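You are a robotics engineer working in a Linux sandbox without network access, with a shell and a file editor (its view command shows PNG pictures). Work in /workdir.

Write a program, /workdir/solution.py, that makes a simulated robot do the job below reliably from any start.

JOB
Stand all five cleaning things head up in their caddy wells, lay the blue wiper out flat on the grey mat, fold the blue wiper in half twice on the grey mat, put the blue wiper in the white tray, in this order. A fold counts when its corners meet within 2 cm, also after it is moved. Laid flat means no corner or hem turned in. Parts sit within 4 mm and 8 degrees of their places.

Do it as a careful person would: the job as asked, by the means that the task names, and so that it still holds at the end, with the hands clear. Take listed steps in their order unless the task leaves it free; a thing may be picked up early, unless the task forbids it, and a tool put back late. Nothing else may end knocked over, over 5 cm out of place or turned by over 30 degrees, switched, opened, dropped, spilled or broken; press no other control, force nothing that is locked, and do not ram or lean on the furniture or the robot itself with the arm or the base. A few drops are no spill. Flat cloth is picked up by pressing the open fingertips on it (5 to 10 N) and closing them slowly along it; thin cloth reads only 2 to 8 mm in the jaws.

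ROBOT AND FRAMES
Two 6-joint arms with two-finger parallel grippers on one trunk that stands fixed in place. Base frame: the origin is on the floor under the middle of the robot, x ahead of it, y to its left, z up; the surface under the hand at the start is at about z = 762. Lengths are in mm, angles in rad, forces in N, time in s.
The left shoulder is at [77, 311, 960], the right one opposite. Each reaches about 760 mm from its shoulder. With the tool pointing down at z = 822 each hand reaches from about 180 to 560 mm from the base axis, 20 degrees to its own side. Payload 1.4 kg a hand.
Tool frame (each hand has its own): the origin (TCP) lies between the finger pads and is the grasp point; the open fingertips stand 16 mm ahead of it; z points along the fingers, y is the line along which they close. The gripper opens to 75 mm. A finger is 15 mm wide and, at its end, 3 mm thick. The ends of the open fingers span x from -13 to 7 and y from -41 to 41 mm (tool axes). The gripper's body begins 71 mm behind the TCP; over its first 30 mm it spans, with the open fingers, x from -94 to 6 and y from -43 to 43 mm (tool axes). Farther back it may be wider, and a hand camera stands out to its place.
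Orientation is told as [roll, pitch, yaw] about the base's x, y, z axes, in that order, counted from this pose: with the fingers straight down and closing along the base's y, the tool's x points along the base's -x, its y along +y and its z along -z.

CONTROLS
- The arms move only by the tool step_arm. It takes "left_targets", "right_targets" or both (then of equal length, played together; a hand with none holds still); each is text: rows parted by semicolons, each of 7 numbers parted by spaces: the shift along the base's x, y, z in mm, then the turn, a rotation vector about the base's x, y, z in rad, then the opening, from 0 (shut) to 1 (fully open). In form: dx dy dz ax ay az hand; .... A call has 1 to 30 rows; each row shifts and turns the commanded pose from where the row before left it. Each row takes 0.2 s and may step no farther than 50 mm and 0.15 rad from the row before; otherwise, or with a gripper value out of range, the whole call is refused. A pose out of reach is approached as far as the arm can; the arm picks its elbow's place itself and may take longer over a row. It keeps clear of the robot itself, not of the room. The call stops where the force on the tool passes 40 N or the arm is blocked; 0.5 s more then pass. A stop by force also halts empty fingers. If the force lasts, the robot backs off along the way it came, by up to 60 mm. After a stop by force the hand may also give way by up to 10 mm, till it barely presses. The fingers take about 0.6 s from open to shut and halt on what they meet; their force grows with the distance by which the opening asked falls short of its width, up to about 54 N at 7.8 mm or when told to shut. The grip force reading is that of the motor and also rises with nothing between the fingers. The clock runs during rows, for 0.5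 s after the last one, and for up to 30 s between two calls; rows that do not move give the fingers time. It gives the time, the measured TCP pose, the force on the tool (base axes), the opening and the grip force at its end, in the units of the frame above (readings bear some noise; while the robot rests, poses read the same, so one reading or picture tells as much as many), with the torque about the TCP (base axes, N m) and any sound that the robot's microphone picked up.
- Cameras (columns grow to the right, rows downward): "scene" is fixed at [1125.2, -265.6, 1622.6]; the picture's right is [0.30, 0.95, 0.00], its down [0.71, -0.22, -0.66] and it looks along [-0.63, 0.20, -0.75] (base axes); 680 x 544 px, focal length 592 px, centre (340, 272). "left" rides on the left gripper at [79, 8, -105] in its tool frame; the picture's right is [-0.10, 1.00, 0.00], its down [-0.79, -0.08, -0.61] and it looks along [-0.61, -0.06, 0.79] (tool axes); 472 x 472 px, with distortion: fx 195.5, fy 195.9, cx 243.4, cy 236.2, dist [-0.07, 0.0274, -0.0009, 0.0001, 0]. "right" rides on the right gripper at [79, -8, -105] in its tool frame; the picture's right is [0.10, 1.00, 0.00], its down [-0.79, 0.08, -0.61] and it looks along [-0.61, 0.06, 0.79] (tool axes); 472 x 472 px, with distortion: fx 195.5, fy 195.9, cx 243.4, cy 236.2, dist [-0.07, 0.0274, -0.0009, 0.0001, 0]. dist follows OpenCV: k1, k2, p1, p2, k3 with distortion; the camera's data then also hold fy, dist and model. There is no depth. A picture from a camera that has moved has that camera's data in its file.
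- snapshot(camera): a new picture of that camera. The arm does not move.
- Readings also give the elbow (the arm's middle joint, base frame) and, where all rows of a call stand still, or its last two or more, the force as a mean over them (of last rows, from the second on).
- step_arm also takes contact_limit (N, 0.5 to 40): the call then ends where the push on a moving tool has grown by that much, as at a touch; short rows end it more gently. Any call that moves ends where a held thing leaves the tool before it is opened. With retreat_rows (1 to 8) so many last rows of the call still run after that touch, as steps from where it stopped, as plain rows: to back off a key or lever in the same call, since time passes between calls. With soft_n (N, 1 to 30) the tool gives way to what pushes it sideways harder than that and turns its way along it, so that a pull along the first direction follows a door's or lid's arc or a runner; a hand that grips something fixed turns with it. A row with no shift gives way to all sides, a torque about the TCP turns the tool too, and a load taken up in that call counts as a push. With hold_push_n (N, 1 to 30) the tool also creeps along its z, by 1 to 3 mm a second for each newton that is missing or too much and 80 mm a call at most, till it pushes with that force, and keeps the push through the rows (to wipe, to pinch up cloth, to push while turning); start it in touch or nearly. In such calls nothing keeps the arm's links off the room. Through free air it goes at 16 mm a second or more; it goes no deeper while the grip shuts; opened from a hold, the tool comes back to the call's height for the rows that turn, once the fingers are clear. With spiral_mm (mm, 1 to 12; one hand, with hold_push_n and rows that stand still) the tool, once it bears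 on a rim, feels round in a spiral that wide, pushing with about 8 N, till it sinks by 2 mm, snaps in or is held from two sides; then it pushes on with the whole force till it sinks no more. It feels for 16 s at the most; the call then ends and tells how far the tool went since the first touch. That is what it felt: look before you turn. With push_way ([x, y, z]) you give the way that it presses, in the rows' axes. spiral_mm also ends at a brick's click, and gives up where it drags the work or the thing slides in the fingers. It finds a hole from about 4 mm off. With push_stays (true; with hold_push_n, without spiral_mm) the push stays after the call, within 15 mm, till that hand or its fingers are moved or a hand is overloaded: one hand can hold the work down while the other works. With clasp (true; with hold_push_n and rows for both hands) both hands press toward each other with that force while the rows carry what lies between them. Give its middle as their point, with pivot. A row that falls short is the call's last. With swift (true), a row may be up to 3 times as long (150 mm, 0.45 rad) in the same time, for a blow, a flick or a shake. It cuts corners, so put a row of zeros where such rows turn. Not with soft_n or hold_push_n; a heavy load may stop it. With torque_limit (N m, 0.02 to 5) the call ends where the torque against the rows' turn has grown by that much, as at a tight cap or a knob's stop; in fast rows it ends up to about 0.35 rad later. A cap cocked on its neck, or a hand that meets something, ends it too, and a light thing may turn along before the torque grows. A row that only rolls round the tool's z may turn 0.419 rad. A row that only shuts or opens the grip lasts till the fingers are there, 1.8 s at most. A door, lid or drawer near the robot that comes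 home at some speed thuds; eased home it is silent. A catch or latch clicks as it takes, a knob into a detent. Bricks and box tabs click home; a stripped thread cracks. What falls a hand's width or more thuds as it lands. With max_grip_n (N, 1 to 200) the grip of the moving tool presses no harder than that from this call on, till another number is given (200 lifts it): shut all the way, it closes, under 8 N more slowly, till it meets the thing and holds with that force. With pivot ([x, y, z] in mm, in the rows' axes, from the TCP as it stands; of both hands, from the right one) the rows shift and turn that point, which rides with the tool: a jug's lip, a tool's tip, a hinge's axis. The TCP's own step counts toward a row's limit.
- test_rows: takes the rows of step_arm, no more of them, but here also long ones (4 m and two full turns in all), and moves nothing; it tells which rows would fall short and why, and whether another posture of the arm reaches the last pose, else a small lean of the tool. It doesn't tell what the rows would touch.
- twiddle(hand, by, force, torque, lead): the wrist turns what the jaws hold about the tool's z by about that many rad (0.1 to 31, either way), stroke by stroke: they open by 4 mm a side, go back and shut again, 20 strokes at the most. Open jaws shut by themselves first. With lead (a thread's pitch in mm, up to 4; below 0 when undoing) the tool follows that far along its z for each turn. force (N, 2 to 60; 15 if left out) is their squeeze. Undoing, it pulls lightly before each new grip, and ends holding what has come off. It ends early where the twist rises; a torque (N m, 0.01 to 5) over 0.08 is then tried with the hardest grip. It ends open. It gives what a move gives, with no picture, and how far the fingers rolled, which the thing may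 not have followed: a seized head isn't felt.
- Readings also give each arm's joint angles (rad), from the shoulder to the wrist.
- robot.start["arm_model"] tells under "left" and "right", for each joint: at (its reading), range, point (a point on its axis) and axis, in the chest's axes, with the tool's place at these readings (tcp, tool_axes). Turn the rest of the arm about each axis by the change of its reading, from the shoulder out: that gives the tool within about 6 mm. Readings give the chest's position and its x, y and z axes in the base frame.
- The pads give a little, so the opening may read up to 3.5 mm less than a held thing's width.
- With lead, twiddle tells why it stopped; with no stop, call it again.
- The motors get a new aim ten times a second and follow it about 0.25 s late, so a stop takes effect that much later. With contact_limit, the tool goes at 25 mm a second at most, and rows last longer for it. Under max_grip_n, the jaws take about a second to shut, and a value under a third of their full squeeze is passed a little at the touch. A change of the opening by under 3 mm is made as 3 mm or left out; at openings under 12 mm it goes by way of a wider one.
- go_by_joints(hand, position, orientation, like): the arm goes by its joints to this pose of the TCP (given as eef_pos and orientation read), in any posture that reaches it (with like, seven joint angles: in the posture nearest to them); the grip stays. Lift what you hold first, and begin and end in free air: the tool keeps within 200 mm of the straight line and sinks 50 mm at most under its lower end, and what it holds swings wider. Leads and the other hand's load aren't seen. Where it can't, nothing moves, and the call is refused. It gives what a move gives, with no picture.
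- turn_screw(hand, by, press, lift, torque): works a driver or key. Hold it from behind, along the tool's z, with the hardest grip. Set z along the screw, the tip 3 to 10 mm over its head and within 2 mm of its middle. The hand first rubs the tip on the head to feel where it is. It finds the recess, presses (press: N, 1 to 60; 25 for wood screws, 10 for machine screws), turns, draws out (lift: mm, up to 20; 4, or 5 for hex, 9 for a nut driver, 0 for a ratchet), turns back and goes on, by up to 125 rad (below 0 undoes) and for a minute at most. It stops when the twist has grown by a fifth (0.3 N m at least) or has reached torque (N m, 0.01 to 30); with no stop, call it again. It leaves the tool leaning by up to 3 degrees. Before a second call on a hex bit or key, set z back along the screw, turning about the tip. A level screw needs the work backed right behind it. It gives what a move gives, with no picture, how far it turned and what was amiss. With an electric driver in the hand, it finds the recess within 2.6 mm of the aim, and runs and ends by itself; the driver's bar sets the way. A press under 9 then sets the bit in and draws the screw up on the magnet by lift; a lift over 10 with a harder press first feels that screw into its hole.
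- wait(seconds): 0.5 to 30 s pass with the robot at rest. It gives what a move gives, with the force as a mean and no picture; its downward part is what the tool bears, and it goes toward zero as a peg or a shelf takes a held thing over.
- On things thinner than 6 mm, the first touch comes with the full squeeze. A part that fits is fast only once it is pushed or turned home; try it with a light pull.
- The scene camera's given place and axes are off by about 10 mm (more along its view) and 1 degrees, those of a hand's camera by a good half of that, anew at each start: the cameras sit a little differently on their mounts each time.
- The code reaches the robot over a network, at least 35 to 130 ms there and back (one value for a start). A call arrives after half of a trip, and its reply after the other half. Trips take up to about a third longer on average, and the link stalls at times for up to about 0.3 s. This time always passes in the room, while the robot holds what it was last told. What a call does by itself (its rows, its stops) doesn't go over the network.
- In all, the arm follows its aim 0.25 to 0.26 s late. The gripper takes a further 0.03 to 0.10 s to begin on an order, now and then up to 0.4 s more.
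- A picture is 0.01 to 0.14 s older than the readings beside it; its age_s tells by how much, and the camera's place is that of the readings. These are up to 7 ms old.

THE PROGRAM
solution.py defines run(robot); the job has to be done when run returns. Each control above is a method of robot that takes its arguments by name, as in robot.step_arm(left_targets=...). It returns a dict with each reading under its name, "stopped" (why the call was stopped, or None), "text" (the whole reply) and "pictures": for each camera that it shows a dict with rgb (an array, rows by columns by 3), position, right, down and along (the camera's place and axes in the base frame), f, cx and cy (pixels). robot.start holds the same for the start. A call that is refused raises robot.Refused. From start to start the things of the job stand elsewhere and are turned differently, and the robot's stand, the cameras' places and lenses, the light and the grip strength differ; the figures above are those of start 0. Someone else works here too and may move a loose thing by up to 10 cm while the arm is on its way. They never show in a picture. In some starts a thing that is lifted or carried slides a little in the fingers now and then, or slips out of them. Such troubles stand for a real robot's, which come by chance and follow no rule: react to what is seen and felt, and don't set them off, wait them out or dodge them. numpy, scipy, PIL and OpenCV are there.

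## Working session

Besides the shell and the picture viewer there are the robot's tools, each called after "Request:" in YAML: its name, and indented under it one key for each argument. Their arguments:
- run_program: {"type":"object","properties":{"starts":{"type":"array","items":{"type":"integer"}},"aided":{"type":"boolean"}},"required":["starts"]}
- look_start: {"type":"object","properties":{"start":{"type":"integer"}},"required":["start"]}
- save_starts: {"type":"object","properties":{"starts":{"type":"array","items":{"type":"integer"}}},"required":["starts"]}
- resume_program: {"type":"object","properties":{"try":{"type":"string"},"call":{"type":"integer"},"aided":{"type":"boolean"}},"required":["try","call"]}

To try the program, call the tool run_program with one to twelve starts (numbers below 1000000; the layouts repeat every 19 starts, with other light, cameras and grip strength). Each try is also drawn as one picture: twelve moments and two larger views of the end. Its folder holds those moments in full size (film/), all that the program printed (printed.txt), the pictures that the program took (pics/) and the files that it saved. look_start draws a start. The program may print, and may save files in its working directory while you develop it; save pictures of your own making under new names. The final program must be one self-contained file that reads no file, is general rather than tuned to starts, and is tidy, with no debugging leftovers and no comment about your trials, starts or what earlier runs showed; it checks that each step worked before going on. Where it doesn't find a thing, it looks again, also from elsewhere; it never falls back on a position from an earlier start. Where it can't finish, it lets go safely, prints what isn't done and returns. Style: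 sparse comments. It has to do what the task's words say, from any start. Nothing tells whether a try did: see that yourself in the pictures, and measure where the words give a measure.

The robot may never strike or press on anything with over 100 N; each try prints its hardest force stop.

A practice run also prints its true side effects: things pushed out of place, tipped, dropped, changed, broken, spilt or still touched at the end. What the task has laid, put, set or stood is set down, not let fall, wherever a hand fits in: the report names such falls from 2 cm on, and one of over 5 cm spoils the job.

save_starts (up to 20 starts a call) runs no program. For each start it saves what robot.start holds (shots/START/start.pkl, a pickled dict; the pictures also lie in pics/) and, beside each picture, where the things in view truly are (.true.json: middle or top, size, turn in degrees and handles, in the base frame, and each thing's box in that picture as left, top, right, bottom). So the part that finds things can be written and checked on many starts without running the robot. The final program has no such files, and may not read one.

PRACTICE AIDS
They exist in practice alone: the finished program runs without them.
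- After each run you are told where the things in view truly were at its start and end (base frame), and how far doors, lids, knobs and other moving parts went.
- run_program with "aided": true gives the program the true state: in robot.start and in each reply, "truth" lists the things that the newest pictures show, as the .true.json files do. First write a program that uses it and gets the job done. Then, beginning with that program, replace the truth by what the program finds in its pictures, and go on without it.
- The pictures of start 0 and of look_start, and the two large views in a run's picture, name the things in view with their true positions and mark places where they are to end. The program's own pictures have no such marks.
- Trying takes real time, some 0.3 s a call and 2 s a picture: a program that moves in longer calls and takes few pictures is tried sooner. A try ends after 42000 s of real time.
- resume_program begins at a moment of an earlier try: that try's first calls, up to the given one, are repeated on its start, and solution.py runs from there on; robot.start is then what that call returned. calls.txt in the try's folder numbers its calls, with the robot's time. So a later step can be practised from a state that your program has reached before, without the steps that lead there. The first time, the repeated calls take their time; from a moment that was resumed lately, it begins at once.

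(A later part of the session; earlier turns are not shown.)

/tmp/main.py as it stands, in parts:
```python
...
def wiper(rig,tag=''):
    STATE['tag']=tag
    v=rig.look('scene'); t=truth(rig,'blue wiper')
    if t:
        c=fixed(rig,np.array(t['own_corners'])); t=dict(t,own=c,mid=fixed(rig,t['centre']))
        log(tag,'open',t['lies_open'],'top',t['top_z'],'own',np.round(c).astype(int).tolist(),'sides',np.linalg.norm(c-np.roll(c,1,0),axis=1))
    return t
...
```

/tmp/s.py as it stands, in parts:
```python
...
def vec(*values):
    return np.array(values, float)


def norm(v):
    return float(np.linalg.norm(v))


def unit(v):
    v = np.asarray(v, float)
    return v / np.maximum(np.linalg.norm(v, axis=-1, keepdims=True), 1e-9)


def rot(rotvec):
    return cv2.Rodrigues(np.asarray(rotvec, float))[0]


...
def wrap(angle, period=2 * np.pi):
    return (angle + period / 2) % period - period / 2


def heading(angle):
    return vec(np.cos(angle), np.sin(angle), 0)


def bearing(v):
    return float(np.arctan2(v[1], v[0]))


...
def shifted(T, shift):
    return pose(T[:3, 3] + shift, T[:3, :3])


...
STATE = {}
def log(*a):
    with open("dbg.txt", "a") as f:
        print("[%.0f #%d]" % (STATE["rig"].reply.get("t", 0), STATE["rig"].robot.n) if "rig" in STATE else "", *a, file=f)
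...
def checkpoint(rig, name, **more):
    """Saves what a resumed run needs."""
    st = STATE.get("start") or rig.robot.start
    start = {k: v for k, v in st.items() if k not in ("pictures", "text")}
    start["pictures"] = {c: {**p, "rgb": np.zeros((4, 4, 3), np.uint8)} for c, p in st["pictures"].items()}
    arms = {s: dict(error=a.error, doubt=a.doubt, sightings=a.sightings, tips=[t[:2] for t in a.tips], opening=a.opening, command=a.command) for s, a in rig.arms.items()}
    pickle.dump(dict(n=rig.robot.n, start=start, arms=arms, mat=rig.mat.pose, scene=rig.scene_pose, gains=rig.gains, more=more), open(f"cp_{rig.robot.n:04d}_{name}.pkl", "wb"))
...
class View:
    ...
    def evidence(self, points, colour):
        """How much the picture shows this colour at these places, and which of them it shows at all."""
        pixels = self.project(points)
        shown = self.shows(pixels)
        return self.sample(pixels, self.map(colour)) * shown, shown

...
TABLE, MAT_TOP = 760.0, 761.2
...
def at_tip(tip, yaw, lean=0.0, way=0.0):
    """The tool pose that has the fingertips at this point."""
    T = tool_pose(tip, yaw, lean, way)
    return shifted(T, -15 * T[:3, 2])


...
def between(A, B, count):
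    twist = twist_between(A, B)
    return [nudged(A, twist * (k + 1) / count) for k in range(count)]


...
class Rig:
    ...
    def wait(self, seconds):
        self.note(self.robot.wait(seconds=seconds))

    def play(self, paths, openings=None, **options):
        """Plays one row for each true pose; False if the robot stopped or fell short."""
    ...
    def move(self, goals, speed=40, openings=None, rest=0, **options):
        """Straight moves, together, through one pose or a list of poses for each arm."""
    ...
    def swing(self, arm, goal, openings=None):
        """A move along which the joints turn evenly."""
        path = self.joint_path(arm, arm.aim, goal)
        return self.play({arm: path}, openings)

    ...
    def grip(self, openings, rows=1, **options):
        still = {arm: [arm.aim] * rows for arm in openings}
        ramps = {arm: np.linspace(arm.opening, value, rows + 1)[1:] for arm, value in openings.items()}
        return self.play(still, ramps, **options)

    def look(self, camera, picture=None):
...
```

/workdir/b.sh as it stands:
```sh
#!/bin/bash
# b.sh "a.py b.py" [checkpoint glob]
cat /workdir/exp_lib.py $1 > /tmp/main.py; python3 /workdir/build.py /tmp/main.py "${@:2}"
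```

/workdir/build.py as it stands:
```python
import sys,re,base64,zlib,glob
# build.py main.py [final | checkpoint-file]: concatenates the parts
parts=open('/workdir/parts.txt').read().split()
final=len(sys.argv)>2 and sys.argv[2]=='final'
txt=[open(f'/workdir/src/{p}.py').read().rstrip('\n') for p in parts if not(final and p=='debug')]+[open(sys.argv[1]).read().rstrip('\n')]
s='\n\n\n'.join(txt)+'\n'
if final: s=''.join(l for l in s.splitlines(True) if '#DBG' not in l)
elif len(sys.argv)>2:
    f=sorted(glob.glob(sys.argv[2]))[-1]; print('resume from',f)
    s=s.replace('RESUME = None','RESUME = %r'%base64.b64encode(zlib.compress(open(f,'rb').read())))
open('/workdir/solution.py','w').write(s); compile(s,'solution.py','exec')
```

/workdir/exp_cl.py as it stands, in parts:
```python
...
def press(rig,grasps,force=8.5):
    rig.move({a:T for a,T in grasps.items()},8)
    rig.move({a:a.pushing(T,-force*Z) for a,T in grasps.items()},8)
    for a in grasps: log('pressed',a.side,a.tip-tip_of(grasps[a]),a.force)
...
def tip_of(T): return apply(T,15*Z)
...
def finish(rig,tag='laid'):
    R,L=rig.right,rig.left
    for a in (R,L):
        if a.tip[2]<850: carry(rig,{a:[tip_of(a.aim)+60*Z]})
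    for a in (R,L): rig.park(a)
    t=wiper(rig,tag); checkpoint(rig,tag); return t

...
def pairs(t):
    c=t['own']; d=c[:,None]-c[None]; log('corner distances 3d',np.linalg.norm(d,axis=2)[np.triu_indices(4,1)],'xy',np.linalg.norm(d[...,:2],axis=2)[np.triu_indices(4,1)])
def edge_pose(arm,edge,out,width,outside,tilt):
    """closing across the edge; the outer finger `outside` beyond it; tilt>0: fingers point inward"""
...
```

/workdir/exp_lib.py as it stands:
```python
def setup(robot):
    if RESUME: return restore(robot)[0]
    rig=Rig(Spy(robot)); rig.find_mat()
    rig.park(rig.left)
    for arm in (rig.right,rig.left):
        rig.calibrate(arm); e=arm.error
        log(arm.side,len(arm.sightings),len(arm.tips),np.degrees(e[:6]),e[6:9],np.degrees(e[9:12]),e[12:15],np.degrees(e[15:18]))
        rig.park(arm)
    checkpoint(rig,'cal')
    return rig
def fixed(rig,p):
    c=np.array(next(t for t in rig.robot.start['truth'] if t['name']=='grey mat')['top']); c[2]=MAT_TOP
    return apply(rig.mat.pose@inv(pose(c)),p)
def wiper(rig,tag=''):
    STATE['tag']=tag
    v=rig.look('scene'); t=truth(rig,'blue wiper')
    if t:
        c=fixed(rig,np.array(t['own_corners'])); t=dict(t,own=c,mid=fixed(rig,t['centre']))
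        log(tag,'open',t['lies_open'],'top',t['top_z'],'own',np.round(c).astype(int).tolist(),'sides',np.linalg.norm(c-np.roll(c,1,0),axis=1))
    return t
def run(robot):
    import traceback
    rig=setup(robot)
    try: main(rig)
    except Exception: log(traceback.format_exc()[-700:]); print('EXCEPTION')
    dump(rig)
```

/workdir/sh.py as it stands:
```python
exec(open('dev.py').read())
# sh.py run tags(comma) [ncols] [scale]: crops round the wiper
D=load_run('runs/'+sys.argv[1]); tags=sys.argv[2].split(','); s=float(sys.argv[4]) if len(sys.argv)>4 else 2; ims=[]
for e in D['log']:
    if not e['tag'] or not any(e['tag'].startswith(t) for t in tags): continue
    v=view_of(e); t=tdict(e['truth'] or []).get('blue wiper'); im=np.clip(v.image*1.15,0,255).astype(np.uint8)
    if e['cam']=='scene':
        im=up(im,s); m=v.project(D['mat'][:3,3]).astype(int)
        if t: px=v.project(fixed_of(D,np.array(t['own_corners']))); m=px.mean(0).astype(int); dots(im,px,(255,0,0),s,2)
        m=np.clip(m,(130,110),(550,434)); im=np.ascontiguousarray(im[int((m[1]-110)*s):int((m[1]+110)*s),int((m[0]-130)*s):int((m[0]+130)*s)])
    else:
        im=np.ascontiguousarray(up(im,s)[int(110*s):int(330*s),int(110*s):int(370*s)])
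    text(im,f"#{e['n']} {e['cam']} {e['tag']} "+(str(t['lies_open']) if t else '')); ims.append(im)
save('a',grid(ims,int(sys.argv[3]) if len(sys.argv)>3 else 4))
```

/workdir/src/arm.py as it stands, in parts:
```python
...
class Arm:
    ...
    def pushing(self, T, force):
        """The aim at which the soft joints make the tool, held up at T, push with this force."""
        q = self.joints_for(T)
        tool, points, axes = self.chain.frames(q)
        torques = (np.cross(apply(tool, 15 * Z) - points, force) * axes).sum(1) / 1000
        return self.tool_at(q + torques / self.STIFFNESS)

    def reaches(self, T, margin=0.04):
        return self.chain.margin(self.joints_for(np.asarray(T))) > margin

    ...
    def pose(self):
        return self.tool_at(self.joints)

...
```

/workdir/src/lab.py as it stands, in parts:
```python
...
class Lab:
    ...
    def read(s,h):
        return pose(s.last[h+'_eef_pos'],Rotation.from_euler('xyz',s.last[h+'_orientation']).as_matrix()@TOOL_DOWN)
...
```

View /workdir/v/a.png

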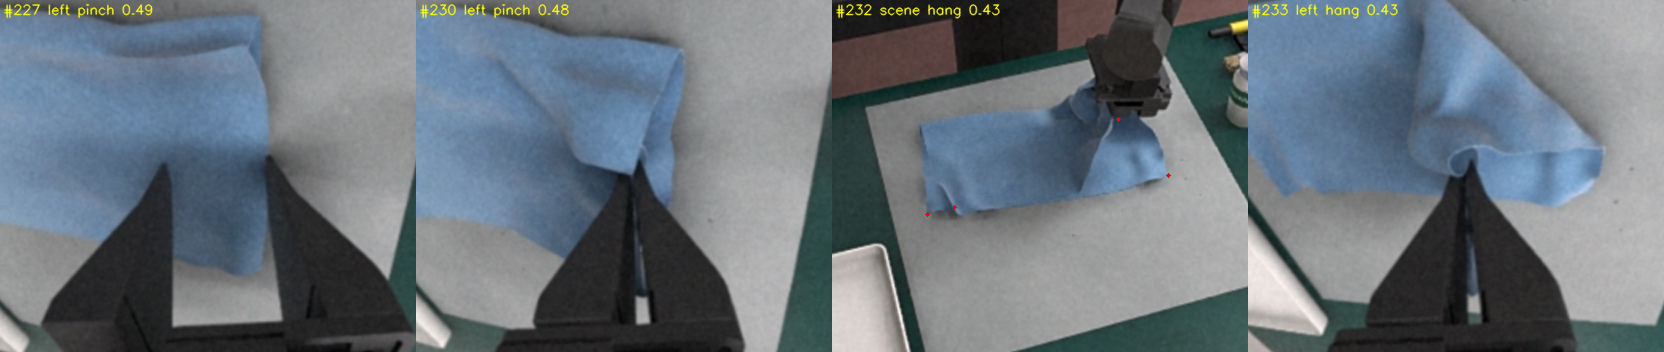

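```bash
cd /workdir && cat >> exp_cl.py <<'E'
def find_edge(view,p,out):
    along=np.cross(Z,out); d=np.arange(-40,40,0.5)
    pts=vec(p[0],p[1],MAT_TOP+1.5)+d[:,None,None]*out+np.arange(-12,12.1,2)[:,None]*along
    e=view.evidence(pts,'wiper')[0]; k=np.flatnonzero((e>0.5).mean(1)>0.3)
    return vec(p[0],p[1],MAT_TOP)+out*d[k[-1]]
def edge_pinch(rig,spots,width=50,outside=10,tilt=0.12,force=8.5,rows=6):
    STATE['tag']='pinch'; g={}
    for a,(p,out) in spots.items():
        T=edge_pose(a,p,out,width,outside,tilt); rig.swing(a,shifted(T,60*Z),{a:width/75})
        e=find_edge(rig.look(a.side),p,out); log('edge shift',(e-p)@out); spots[a]=(e,out)
        g[a]=edge_pose(a,e,out,width,outside,tilt)
    rig.move({a:shifted(T,12*Z) for a,T in g.items()},25)
    press(rig,g,force)
    for a in g: rig.look(a.side)
    rig.grip({a:0.0 for a in g},rows)
    for a in g: rig.look(a.side)
    rig.move({a:shifted(T,25*Z) for a,T in g.items()},12)
    for a in g: log('lift',a.side,a.tip,a.force,'GAP',a.gap,a.squeeze); rig.look(a.side)
    return g
def eased(a,T):
    way=bearing(T[:3,3]-a.chain.base)
    for lean in np.arange(0,1,0.05):
        U=pose(T[:3,3],rot(lean*np.cross(heading(way),Z))@T[:3,:3]); U=shifted(U,tip_of(T)-tip_of(U))
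        if a.reaches(U,0.08): break
    return U
E
cat > exp_g3.py <<'E'
def main(rig):
    R,L=rig.right,rig.left; m=rig.mat.pose[:3,3]
    t=wiper(rig,'begin'); own=t['own']
    u=unit((own[3]-own[0])*vec(1,1,0)); n=np.cross(u,Z)
    p=own[3]-n*68; a=L; out=u; length=norm(own[3]-own[0])
    spots={a:(p,out)}
    g=edge_pinch(rig,spots); edge=spots[a][0]
    T=g[a]; fin=20
    def at(d,z,turn):
        U=pose((0,0,0),rot(turn*np.cross(-out,Z))@T[:3,:3]); return eased(a,shifted(U,edge-out*d+z*Z-tip_of(U)))
    span=length-fin
    rig.move({a:[at(30,45,0),at(70,80,0)]},15); wiper(rig,'hang'); rig.look(a.side)
    rig.move({a:[at(span/2+10,105,0)]},15); wiper(rig,'hang'); rig.look(a.side)
    rig.move({a:[at(span-60,70,-0.1)]},15); wiper(rig,'hang')
    rig.move({a:[at(span-20,35,-0.2),at(span,14,-0.2)]},15); wiper(rig,'down'); rig.look(a.side); checkpoint(rig,'down')
    rig.grip({a:0.15},2); rig.look(a.side)
    rig.move({a:[at(span+40,20,-0.2)]},8); rig.look(a.side)
    pairs(finish(rig))
E
./b.sh "exp_cl.py exp_g3.py" 'runs/020_start0/cp_*laid.pkl'
```

```text
resume from runs/020_start0/cp_0221_laid.pkl
```

Request:
resume_program:
  try: "020_start0"
  call: 221
  aided: true

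```text
start 0: the program ran to its end; ended at 363 s after 30 calls; force stops 0; side effects: none; picture: runs/027_start0/film.png
truly, at the start (base frame, mm): cleaning caddy middle [390.0, 441.0, 778.0], turned -166.0 degrees; alcohol dispenser middle [415.0, 206.0, 806.0], turned 11.0 degrees; swab tube middle [405.0, 326.0, 803.0], turned 45.0 degrees; flux pen middle [266.0, 281.0, 767.0], turned 1.0 degrees; board brush middle [335.0, 279.0, 776.0], turned 3.0 degrees; cleaning gel bottle middle [536.0, 252.0, 804.0], turned 68.0 degrees; blue wiper middle [356.0, -339.0, 783.0], its own corners [[290.0, -286.0, 769.0], [348.0, -405.0, 761.0], [368.0, -409.0, 761.0], [383.0, -223.0, 763.0]], 27% lying open; grey mat top [455.0, -50.0, 762.0], turned -90.0 degrees; wiper tray top [600.0, -375.0, 764.0], turned -90.0 degrees; white tray middle [600.0, -375.0, 772.0], turned -90.0 degrees
truly, at the end (base frame, mm): cleaning caddy middle [390.0, 441.0, 778.0], turned -166.0 degrees; alcohol dispenser middle [415.0, 206.0, 806.0], turned 11.0 degrees; swab tube middle [405.0, 326.0, 803.0], turned 45.0 degrees; flux pen middle [266.0, 281.0, 767.0], turned 1.0 degrees; board brush middle [335.0, 279.0, 776.0], turned 3.0 degrees; cleaning gel bottle middle [536.0, 252.0, 804.0], turned 68.0 degrees; blue wiper middle [401.0, -103.0, 769.0], its own corners [[443.0, -196.0, 763.0], [455.0, -172.0, 771.0], [453.0, -203.0, 774.0], [488.0, -45.0, 774.0]], 29% lying open; grey mat top [455.0, -50.0, 762.0], turned -90.0 degrees; wiper tray top [600.0, -375.0, 764.0], turned -90.0 degrees; white tray middle [600.0, -375.0, 772.0], turned -90.0 degrees
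```

```bash
cd /workdir && rm -f v/a.png; cat runs/027_start0/dbg.txt; python3 sh.py 027_start0 pinch,hang,down,laid 5 1.3
```

```text
[329 #222] begin open 0.5 top 788.0 own [[457, -207, 763], [462, -186, 782], [485, 92, 765], [484, 84, 763]] sides [292.3  28.8 279.6   8.3]
[332 #224] edge shift 9.999999999999996
[336 #227] pressed left [-0.5 -0.1  0.2] [-1.3 -1.   9.2]
[345 #231] lift left [414.2  88.3 783.2] [ 0.5 -0.6 -1.5] GAP 2.2 9.5
[347 #234] hang open 0.44 top 858.0 own [[448, -185, 763], [458, -153, 782], [461, 71, 820], [481, 98, 763]] sides [285.   38.5 227.2  66.2]
[349 #237] hang open 0.35 top 884.0 own [[448, -185, 763], [458, -153, 782], [468, -45, 841], [493, 1, 768]] sides [191.7  38.5 123.6  89.8]
[350 #240] hang open 0.32 top 850.0 own [[448, -185, 763], [458, -153, 782], [463, -92, 814], [493, -5, 770]] sides [185.9  38.5  69.1 102.3]
[353 #242] down open 0.28 top 796.0 own [[448, -187, 763], [460, -164, 769], [460, -185, 782], [492, -36, 773]] sides [157.9  26.6  24.7 152.9]
[363 #251] laid open 0.29 top 797.0 own [[448, -187, 763], [460, -163, 771], [458, -194, 774], [492, -36, 774]] sides [157.9  28.   31.2 161.8]
[363 #251] corner distances 3d [ 28.   16.4 157.9  31.2 131.3 161.8] xy [ 26.8  12.2 157.6  31.1 131.2 161.8]
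```

View /workdir/v/a.png

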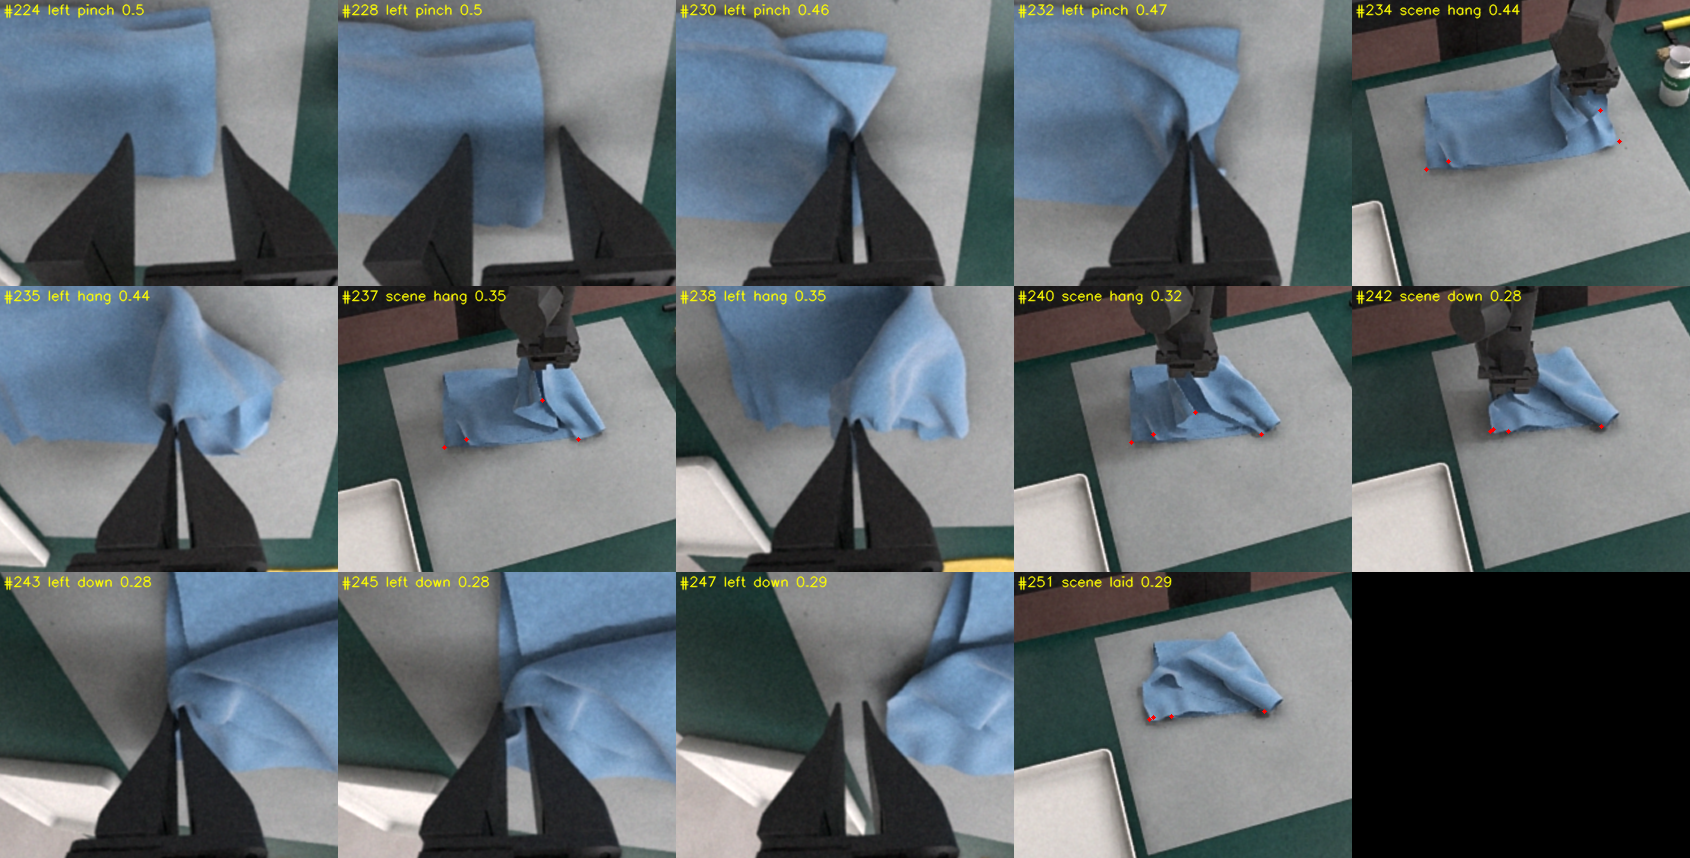

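```bash
cd /workdir && python3 - <<'E'
s=open('exp_cl.py').read()
s=s.replace("def edge_pinch(rig,spots,width=50,outside=10,tilt=0.12,force=8.5,rows=6):","def edge_pinch(rig,spots,width=50,outside=10,tilt=0.12,force=8.5,rows=6,share=0):")
s=s.replace('''    rig.grip({a:0.0 for a in g},rows)
    for a in g: rig.look(a.side)
''','''    if share:
        ends={a:shifted(T,-spots[a][1]*share*width/2) for a,T in g.items()}
        rig.play({a:[a.pushing(T,-force*Z) for T in between(g[a],ends[a],rows)] for a in g},{a:np.linspace(width/75,0,rows+1)[1:] for a in g})
        g=ends; rig.grip({a:0.0 for a in g})
    else: rig.grip({a:0.0 for a in g},rows)
    for a in g: log('shut',a.tip-tip_of(g[a]),a.force,a.gap); rig.look(a.side)
''')
open('exp_cl.py','w').write(s)
E
cat > exp_g4.py <<'E'
def test(rig,a,p,out,**o):
    log('TEST',o)
    spots={a:(p,out)}; g=edge_pinch(rig,spots,**o); T=g[a]
    rig.move({a:eased(a,shifted(T,70*Z-out*30))},15); wiper(rig,'hang'); rig.look(a.side)
    rig.move({a:[shifted(T,40*Z+out*15),shifted(T,6*Z+out*45)]},15); rig.grip({a:0.15},2); rig.move({a:shifted(T,12*Z+out*70)},10)
    return finish(rig)
def main(rig):
    R,L=rig.right,rig.left; m=rig.mat.pose[:3,3]
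    t=wiper(rig,'begin'); own=t['own']
    u=unit((own[3]-own[0])*vec(1,1,0)); n=np.cross(u,Z)
    t=test(rig,L,own[3]-n*55,u,width=50,outside=8,tilt=0.04,share=1,rows=12,force=10); own=t['own']
    t=test(rig,R,own[0]-n*60,-u,width=50,outside=8,tilt=0.04,share=1,rows=12,force=10); own=t['own']
    t=test(rig,R,(own[0]+own[3])/2,n,width=50,outside=8,tilt=0.04,share=1,rows=12,force=10)
E
./b.sh "exp_cl.py exp_g4.py" 'runs/020_start0/cp_*laid.pkl'
```

```text
resume from runs/020_start0/cp_0221_laid.pkl
```

Request:
resume_program:
  try: "020_start0"
  call: 221
  aided: true

```text
start 0: the program ran to its end; ended at 407 s after 64 calls; force stops 0; side effects: none; picture: runs/028_start0/film.png
truly, at the start (base frame, mm): cleaning caddy middle [390.0, 441.0, 778.0], turned -166.0 degrees; alcohol dispenser middle [415.0, 206.0, 806.0], turned 11.0 degrees; swab tube middle [405.0, 326.0, 803.0], turned 45.0 degrees; flux pen middle [266.0, 281.0, 767.0], turned 1.0 degrees; board brush middle [335.0, 279.0, 776.0], turned 3.0 degrees; cleaning gel bottle middle [536.0, 252.0, 804.0], turned 68.0 degrees; blue wiper middle [356.0, -339.0, 783.0], its own corners [[290.0, -286.0, 769.0], [348.0, -405.0, 761.0], [368.0, -409.0, 761.0], [383.0, -223.0, 763.0]], 27% lying open; grey mat top [455.0, -50.0, 762.0], turned -90.0 degrees; wiper tray top [600.0, -375.0, 764.0], turned -90.0 degrees; white tray middle [600.0, -375.0, 772.0], turned -90.0 degrees
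truly, at the end (base frame, mm): cleaning caddy middle [390.0, 441.0, 778.0], turned -166.0 degrees; alcohol dispenser middle [415.0, 206.0, 806.0], turned 11.0 degrees; swab tube middle [405.0, 326.0, 803.0], turned 45.0 degrees; flux pen middle [266.0, 281.0, 767.0], turned 1.0 degrees; board brush middle [335.0, 279.0, 776.0], turned 3.0 degrees; cleaning gel bottle middle [536.0, 252.0, 804.0], turned 68.0 degrees; blue wiper middle [450.0, -108.0, 766.0], its own corners [[491.0, -256.0, 761.0], [508.0, -239.0, 779.0], [553.0, -3.0, 763.0], [486.0, -17.0, 763.0]], 48% lying open; grey mat top [455.0, -50.0, 762.0], turned -90.0 degrees; wiper tray top [600.0, -375.0, 764.0], turned -90.0 degrees; white tray middle [600.0, -375.0, 772.0], turned -90.0 degrees
```

```bash
cd /workdir && rm -f v/a.png; cat runs/028_start0/dbg.txt; python3 sh.py 028_start0 pinch,hang,down,laid 7 1
```

```text
[329 #222] begin open 0.5 top 788.0 own [[457, -207, 763], [462, -186, 782], [485, 92, 765], [484, 84, 763]] sides [292.3  28.8 279.6   8.3]
[329 #222] TEST {'width': 50, 'outside': 8, 'tilt': 0.04, 'share': 1, 'rows': 12, 'force': 10}
[333 #224] edge shift 10.500000000000005
[336 #227] pressed left [-0.  -0.8 -0.2] [ 0.4 -1.7 11.2]
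[340 #230] shut [-0.1 13.7  0.2] [-1.   2.9 10.4] 3.0
[342 #232] lift left [424.5  61.6 780.3] [ 0.2 -0.4 -1.4] GAP 3.0 11.4
[344 #235] hang open 0.4 top 865.0 own [[459, -193, 763], [463, -171, 783], [480, 33, 852], [469, 38, 831]] sides [241.1  30.  216.1  24.2]
[353 #243] laid open 0.49 top 790.0 own [[460, -148, 763], [467, -121, 784], [486, 147, 763], [484, 142, 763]] sides [291.2  34.9 269.6   5.4]
[353 #243] TEST {'width': 50, 'outside': 8, 'tilt': 0.04, 'share': 1, 'rows': 12, 'force': 10}
[356 #245] edge shift -1.9999999999999918
[360 #248] pressed right [-1.1 -2.2 -0.7] [-0.7 -0.3  9. ]
[364 #251] shut [ -3.6 -14.1   0.4] [ 0.2 -2.5  9.8] 3.0
[365 #253] lift right [ 404.9 -100.9  786.3] [-0.2  0.1 -1.2] GAP 3.0 11.0
[367 #256] hang open 0.39 top 863.0 own [[456, -77, 852], [453, -73, 863], [488, 134, 763], [488, 132, 763]] sides [229.7  12.1 232.8   2. ]
[376 #264] laid open 0.49 top 791.0 own [[472, -241, 764], [472, -225, 780], [490, 40, 764], [487, 41, 763]] sides [282.5  22.6 266.2   3.3]
[376 #264] TEST {'width': 50, 'outside': 8, 'tilt': 0.04, 'share': 1, 'rows': 12, 'force': 10}
[380 #266] edge shift 6.000000000000001
[384 #269] pressed right [-2.   2.5 -0.8] [-1.9  1.1  9.1]
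[388 #272] shut [8.3 0.5 0.1] [ 3.2 -0.1  9.3] 3.0
[390 #274] lift right [443.3 -99.4 785.7] [ 0.3 -0.2 -0.7] GAP 3.0 54.3
[391 #277] hang open 0.36 top 858.0 own [[479, -192, 763], [472, -184, 782], [487, -34, 805], [482, -23, 763]] sides [169.   21.8 152.6  43.7]
[406 #285] laid open 0.48 top 782.0 own [[497, -247, 761], [514, -230, 779], [557, 7, 763], [490, -8, 763]] sides [239.1  30.  240.8  68.4]
```

View /workdir/v/a.png

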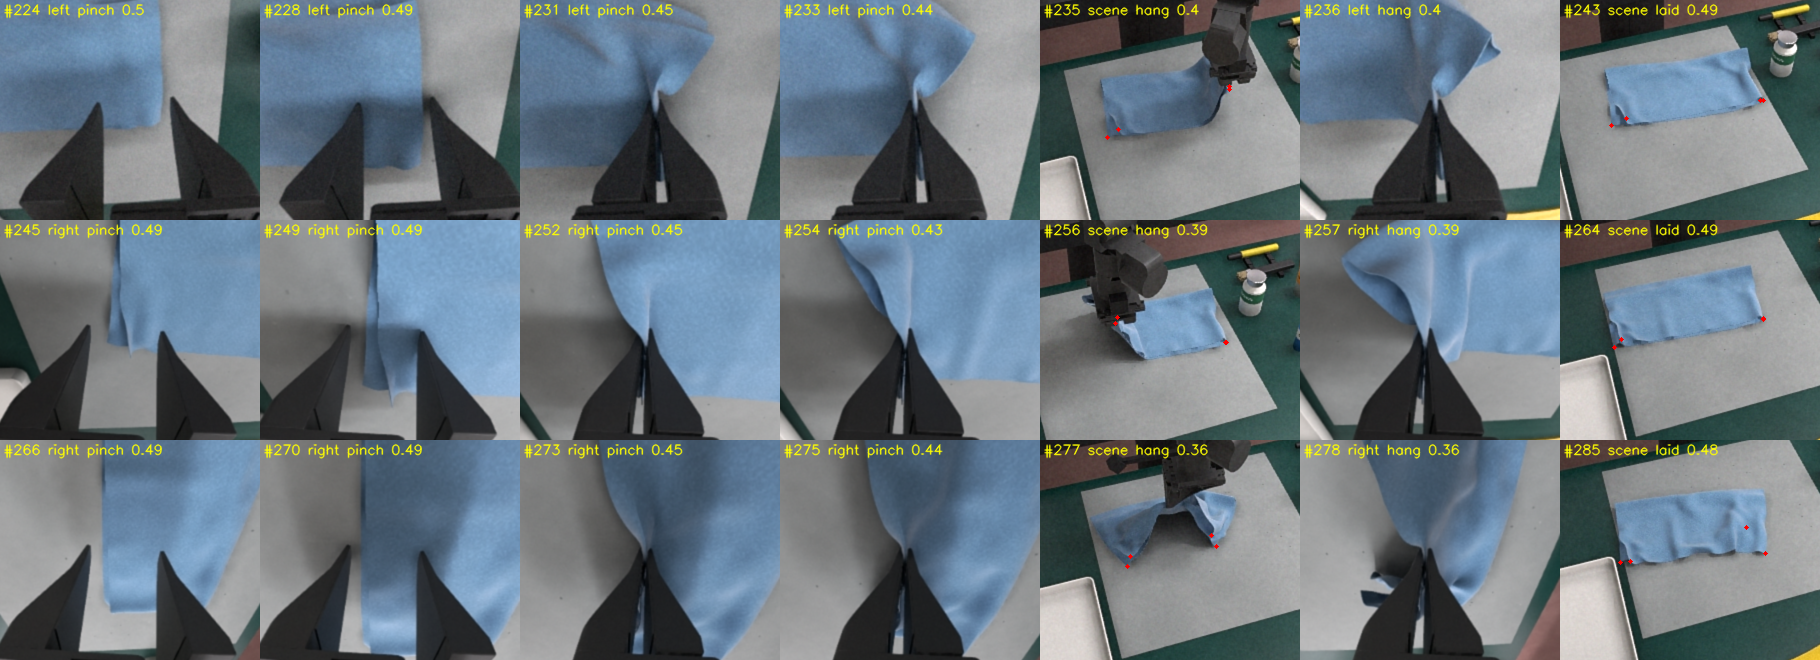

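```bash
cd /workdir; cat > exp_g3.py <<'E'
def main(rig):
    R,L=rig.right,rig.left; m=rig.mat.pose[:3,3]
    t=wiper(rig,'begin'); own=t['own']
    u=unit((own[3]-own[0])*vec(1,1,0)); n=np.cross(u,Z)
    p=own[3]-n*62; a=L; out=u; length=norm(own[3]-own[0])
    spots={a:(p,out)}
    g=edge_pinch(rig,spots,width=44,outside=7,tilt=0.04,share=1,rows=8,force=10); edge=spots[a][0]
    checkpoint(rig,'held',edge=edge,out=out,T=g[a],length=length)
    T=g[a]; fin=25
    def at(d,z,turn):
        U=pose((0,0,0),rot(turn*np.cross(-out,Z))@T[:3,:3]); return eased(a,shifted(U,edge-out*d+z*Z-tip_of(U)))
    span=length-fin
    rig.move({a:[at(45,45,0),at(80,80,0)]},15); wiper(rig,'hang'); rig.look(a.side)
    rig.move({a:[at(span/2+20,100,0)]},15); wiper(rig,'hang'); rig.look(a.side)
    rig.move({a:[at(span-50,65,-0.1)]},15); wiper(rig,'hang')
    rig.move({a:[at(span-20,35,-0.2),at(span,14,-0.2)]},15); wiper(rig,'down'); rig.look(a.side); checkpoint(rig,'down')
    rig.grip({a:0.15},2); rig.look(a.side)
    rig.move({a:[at(span+40,16,-0.2)]},8); rig.look(a.side)
    pairs(finish(rig))
E
./b.sh "exp_cl.py exp_g3.py" 'runs/020_start0/cp_*laid.pkl'
```

```text
resume from runs/020_start0/cp_0221_laid.pkl
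```

Request:
resume_program:
  try: "020_start0"
  call: 221
  aided: true

```text
start 0: the program ran to its end; ended at 359 s after 31 calls; force stops 0; side effects: none; picture: runs/029_start0/film.png
truly, at the start (base frame, mm): cleaning caddy middle [390.0, 441.0, 778.0], turned -166.0 degrees; alcohol dispenser middle [415.0, 206.0, 806.0], turned 11.0 degrees; swab tube middle [405.0, 326.0, 803.0], turned 45.0 degrees; flux pen middle [266.0, 281.0, 767.0], turned 1.0 degrees; board brush middle [335.0, 279.0, 776.0], turned 3.0 degrees; cleaning gel bottle middle [536.0, 252.0, 804.0], turned 68.0 degrees; blue wiper middle [356.0, -339.0, 783.0], its own corners [[290.0, -286.0, 769.0], [348.0, -405.0, 761.0], [368.0, -409.0, 761.0], [383.0, -223.0, 763.0]], 27% lying open; grey mat top [455.0, -50.0, 762.0], turned -90.0 degrees; wiper tray top [600.0, -375.0, 764.0], turned -90.0 degrees; white tray middle [600.0, -375.0, 772.0], turned -90.0 degrees
truly, at the end (base frame, mm): cleaning caddy middle [390.0, 441.0, 778.0], turned -166.0 degrees; alcohol dispenser middle [415.0, 206.0, 806.0], turned 11.0 degrees; swab tube middle [405.0, 326.0, 803.0], turned 45.0 degrees; flux pen middle [266.0, 281.0, 767.0], turned 1.0 degrees; board brush middle [335.0, 279.0, 776.0], turned 3.0 degrees; cleaning gel bottle middle [536.0, 252.0, 804.0], turned 68.0 degrees; blue wiper middle [397.0, -129.0, 768.0], its own corners [[455.0, -206.0, 763.0], [460.0, -192.0, 775.0], [451.0, -200.0, 786.0], [449.0, -193.0, 785.0]], 25% lying open; grey mat top [455.0, -50.0, 762.0], turned -90.0 degrees; wiper tray top [600.0, -375.0, 764.0], turned -90.0 degrees; white tray middle [600.0, -375.0, 772.0], turned -90.0 degrees
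```

```bash
cd /workdir && rm -f v/a.png; cat runs/029_start0/dbg.txt; python3 sh.py 029_start0 pinch,hang,down,laid 5 1.3
```

```text
[329 #222] begin open 0.5 top 788.0 own [[457, -207, 763], [462, -186, 782], [485, 92, 765], [484, 84, 763]] sides [292.3  28.8 279.6   8.3]
[333 #224] edge shift 10.999999999999995
[336 #227] pressed left [-0.7 -0.5 -0. ] [ 0.2 -1.3 10.5]
[339 #230] shut [-1.4 12.3  0.3] [ 0.6  2.8 10.9] 5.5
[341 #232] lift left [418.   67.1 781. ] [-1.  -0.3 -0.1] GAP 2.2 54.1
[343 #235] hang open 0.4 top 858.0 own [[459, -194, 763], [464, -172, 783], [471, 36, 849], [463, 48, 841]] sides [254.3  30.1 218.4  16.5]
[345 #238] hang open 0.31 top 888.0 own [[459, -194, 763], [464, -172, 783], [464, -38, 873], [455, -29, 868]] sides [195.6  30.1 161.4  13.7]
[347 #241] hang open 0.28 top 853.0 own [[459, -194, 763], [464, -172, 782], [459, -103, 844], [448, -96, 843]] sides [127.   29.5  92.9  13.1]
[349 #243] down open 0.25 top 806.0 own [[460, -197, 763], [465, -176, 782], [456, -158, 799], [434, -154, 802]] sides [63.6 28.8 26.3 22.6]
[359 #252] laid open 0.25 top 793.0 own [[460, -197, 763], [465, -183, 775], [456, -191, 786], [454, -184, 785]] sides [26.2 19.1 16.3  7.3]
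[359 #252] corner distances 3d [19.1 24.1 26.2 16.3 14.9  7.3] xy [14.9  7.2 14.3 12.  11.   7.3]
```

View /workdir/v/a.png

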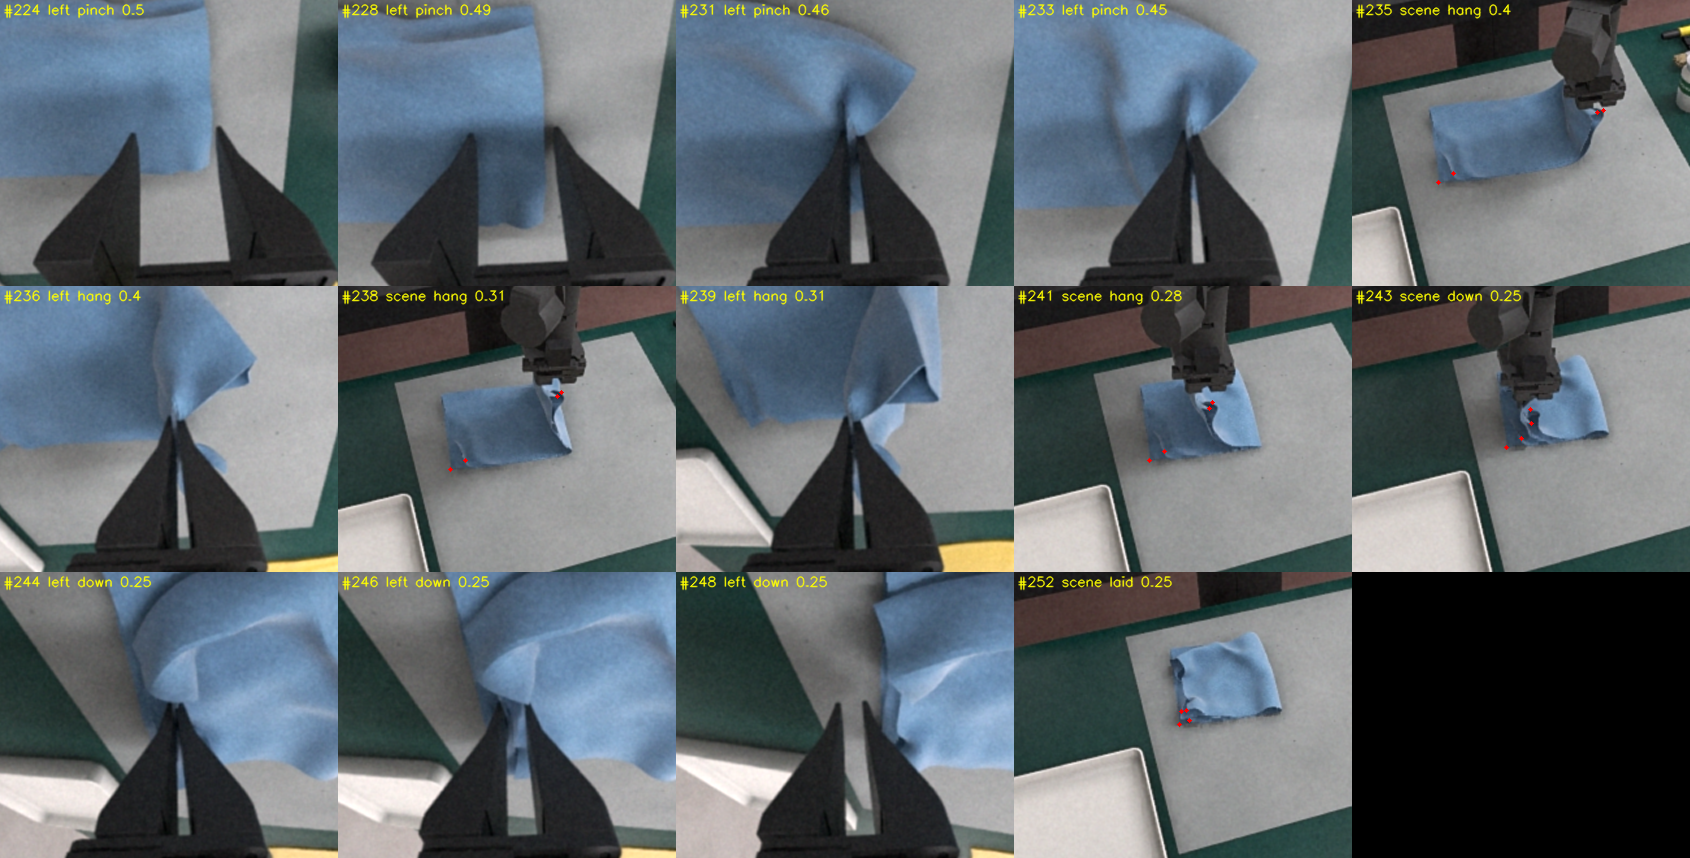

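```bash
cd /workdir; cat > exp_p1.py <<'E'
def pat(rig,a,p,out,force=10,width=0):
    yaw=bearing(out); r=bearing(p-a.chain.base); yaw=r+wrap(yaw+np.pi/2-r,np.pi)
    T=eased(a,at_tip(vec(p[0],p[1],MAT_TOP+3),yaw))
    rig.swing(a,eased(a,shifted(T,60*Z-out*25)),{a:width/75}); rig.look(a.side)
    rig.move({a:[shifted(T,25*Z-out*18),shifted(T,10*Z-out*5)]},10); press(rig,{a:T},force); rig.look(a.side); rig.wait(2)
    rig.move({a:shifted(T,40*Z)},10); rig.look(a.side)
def main(rig):
    R,L=rig.right,rig.left; m=rig.mat.pose[:3,3]
    t=wiper(rig,'begin'); own=t['own']; STATE['tag']='pinch'
    k=own[2:].mean(0)
    pat(rig,R,k+vec(-6,3,0),-Y); pairs(finish(rig)); STATE['tag']='pinch'
    pat(rig,R,k+vec(-60,3,0),-Y); pairs(finish(rig)); STATE['tag']='pinch'
    pat(rig,R,k+vec(-25,20,0),-Y,15); pairs(finish(rig))
E
./b.sh "exp_cl.py exp_p1.py" 'runs/029_start0/cp_*laid.pkl'
```

```text
resume from runs/029_start0/cp_0252_laid.pkl
```

Request:
resume_program:
  try: "029_start0"
  call: 252
  aided: true

```text
start 0: the program ran to its end; ended at 410 s after 40 calls; force stops 0; side effects: none; picture: runs/030_start0/film.png
truly, at the start (base frame, mm): cleaning caddy middle [390.0, 441.0, 778.0], turned -166.0 degrees; alcohol dispenser middle [415.0, 206.0, 806.0], turned 11.0 degrees; swab tube middle [405.0, 326.0, 803.0], turned 45.0 degrees; flux pen middle [266.0, 281.0, 767.0], turned 1.0 degrees; board brush middle [335.0, 279.0, 776.0], turned 3.0 degrees; cleaning gel bottle middle [536.0, 252.0, 804.0], turned 68.0 degrees; blue wiper middle [356.0, -339.0, 783.0], its own corners [[290.0, -286.0, 769.0], [348.0, -405.0, 761.0], [368.0, -409.0, 761.0], [383.0, -223.0, 763.0]], 27% lying open; grey mat top [455.0, -50.0, 762.0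], turned -90.0 degrees; wiper tray top [600.0, -375.0, 764.0], turned -90.0 degrees; white tray middle [600.0, -375.0, 772.0], turned -90.0 degrees
truly, at the end (base frame, mm): cleaning caddy middle [390.0, 441.0, 778.0], turned -166.0 degrees; alcohol dispenser middle [415.0, 206.0, 806.0], turned 11.0 degrees; swab tube middle [405.0, 326.0, 803.0], turned 45.0 degrees; flux pen middle [266.0, 281.0, 767.0], turned 1.0 degrees; board brush middle [335.0, 279.0, 776.0], turned 3.0 degrees; cleaning gel bottle middle [536.0, 252.0, 804.0], turned 68.0 degrees; blue wiper middle [391.0, -131.0, 768.0], its own corners [[441.0, -213.0, 763.0], [448.0, -205.0, 768.0], [439.0, -216.0, 780.0], [438.0, -205.0, 777.0]], 25% lying open; grey mat top [455.0, -50.0, 762.0], turned -90.0 degrees; wiper tray top [600.0, -375.0, 764.0], turned -90.0 degrees; white tray middle [600.0, -375.0, 772.0], turned -90.0 degrees
```

```bash
cd /workdir && rm -f v/a.png; cat runs/030_start0/dbg.txt; python3 sh.py 030_start0 pinch,hang,down,laid 4 1.6
```

```text
[359 #253] begin open 0.25 top 793.0 own [[460, -197, 763], [465, -183, 775], [456, -191, 786], [454, -184, 785]] sides [26.2 19.1 16.3  7.3]
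[367 #258] pressed right [ 0.5  0.1 -1. ] [2.8 0.7 9.9]
[376 #266] laid open 0.25 top 793.0 own [[456, -199, 763], [463, -189, 768], [455, -198, 781], [451, -189, 772]] sides [14.4 13.2 17.7 13.3]
[376 #266] corner distances 3d [13.2 18.1 14.4 17.7 12.6 13.3] xy [12.2  1.4 11.2 12.  12.   9.8]
[383 #271] pressed right [ 1.3 -0.6 -0.6] [-0.1  0.5  6.9]
[392 #279] laid open 0.25 top 793.0 own [[454, -200, 763], [461, -191, 769], [453, -193, 781], [449, -190, 774]] sides [15.7 12.9 14.6  8.6]
[392 #279] corner distances 3d [12.9 19.3 15.7 14.6 13.   8.6] xy [11.4  7.1 11.2  8.2 12.   5. ]
[400 #284] pressed right [ 1.  -1.4 -1.8] [ 3.   1.3 13.3]
[410 #292] laid open 0.25 top 793.0 own [[446, -204, 763], [453, -196, 768], [444, -207, 780], [443, -196, 777]] sides [16.4 11.7 18.6 11.4]
[410 #292] corner distances 3d [11.7 17.4 16.4 18.6 13.5 11.4] xy [10.6  3.6  8.5 14.2 10.  11. ]
```

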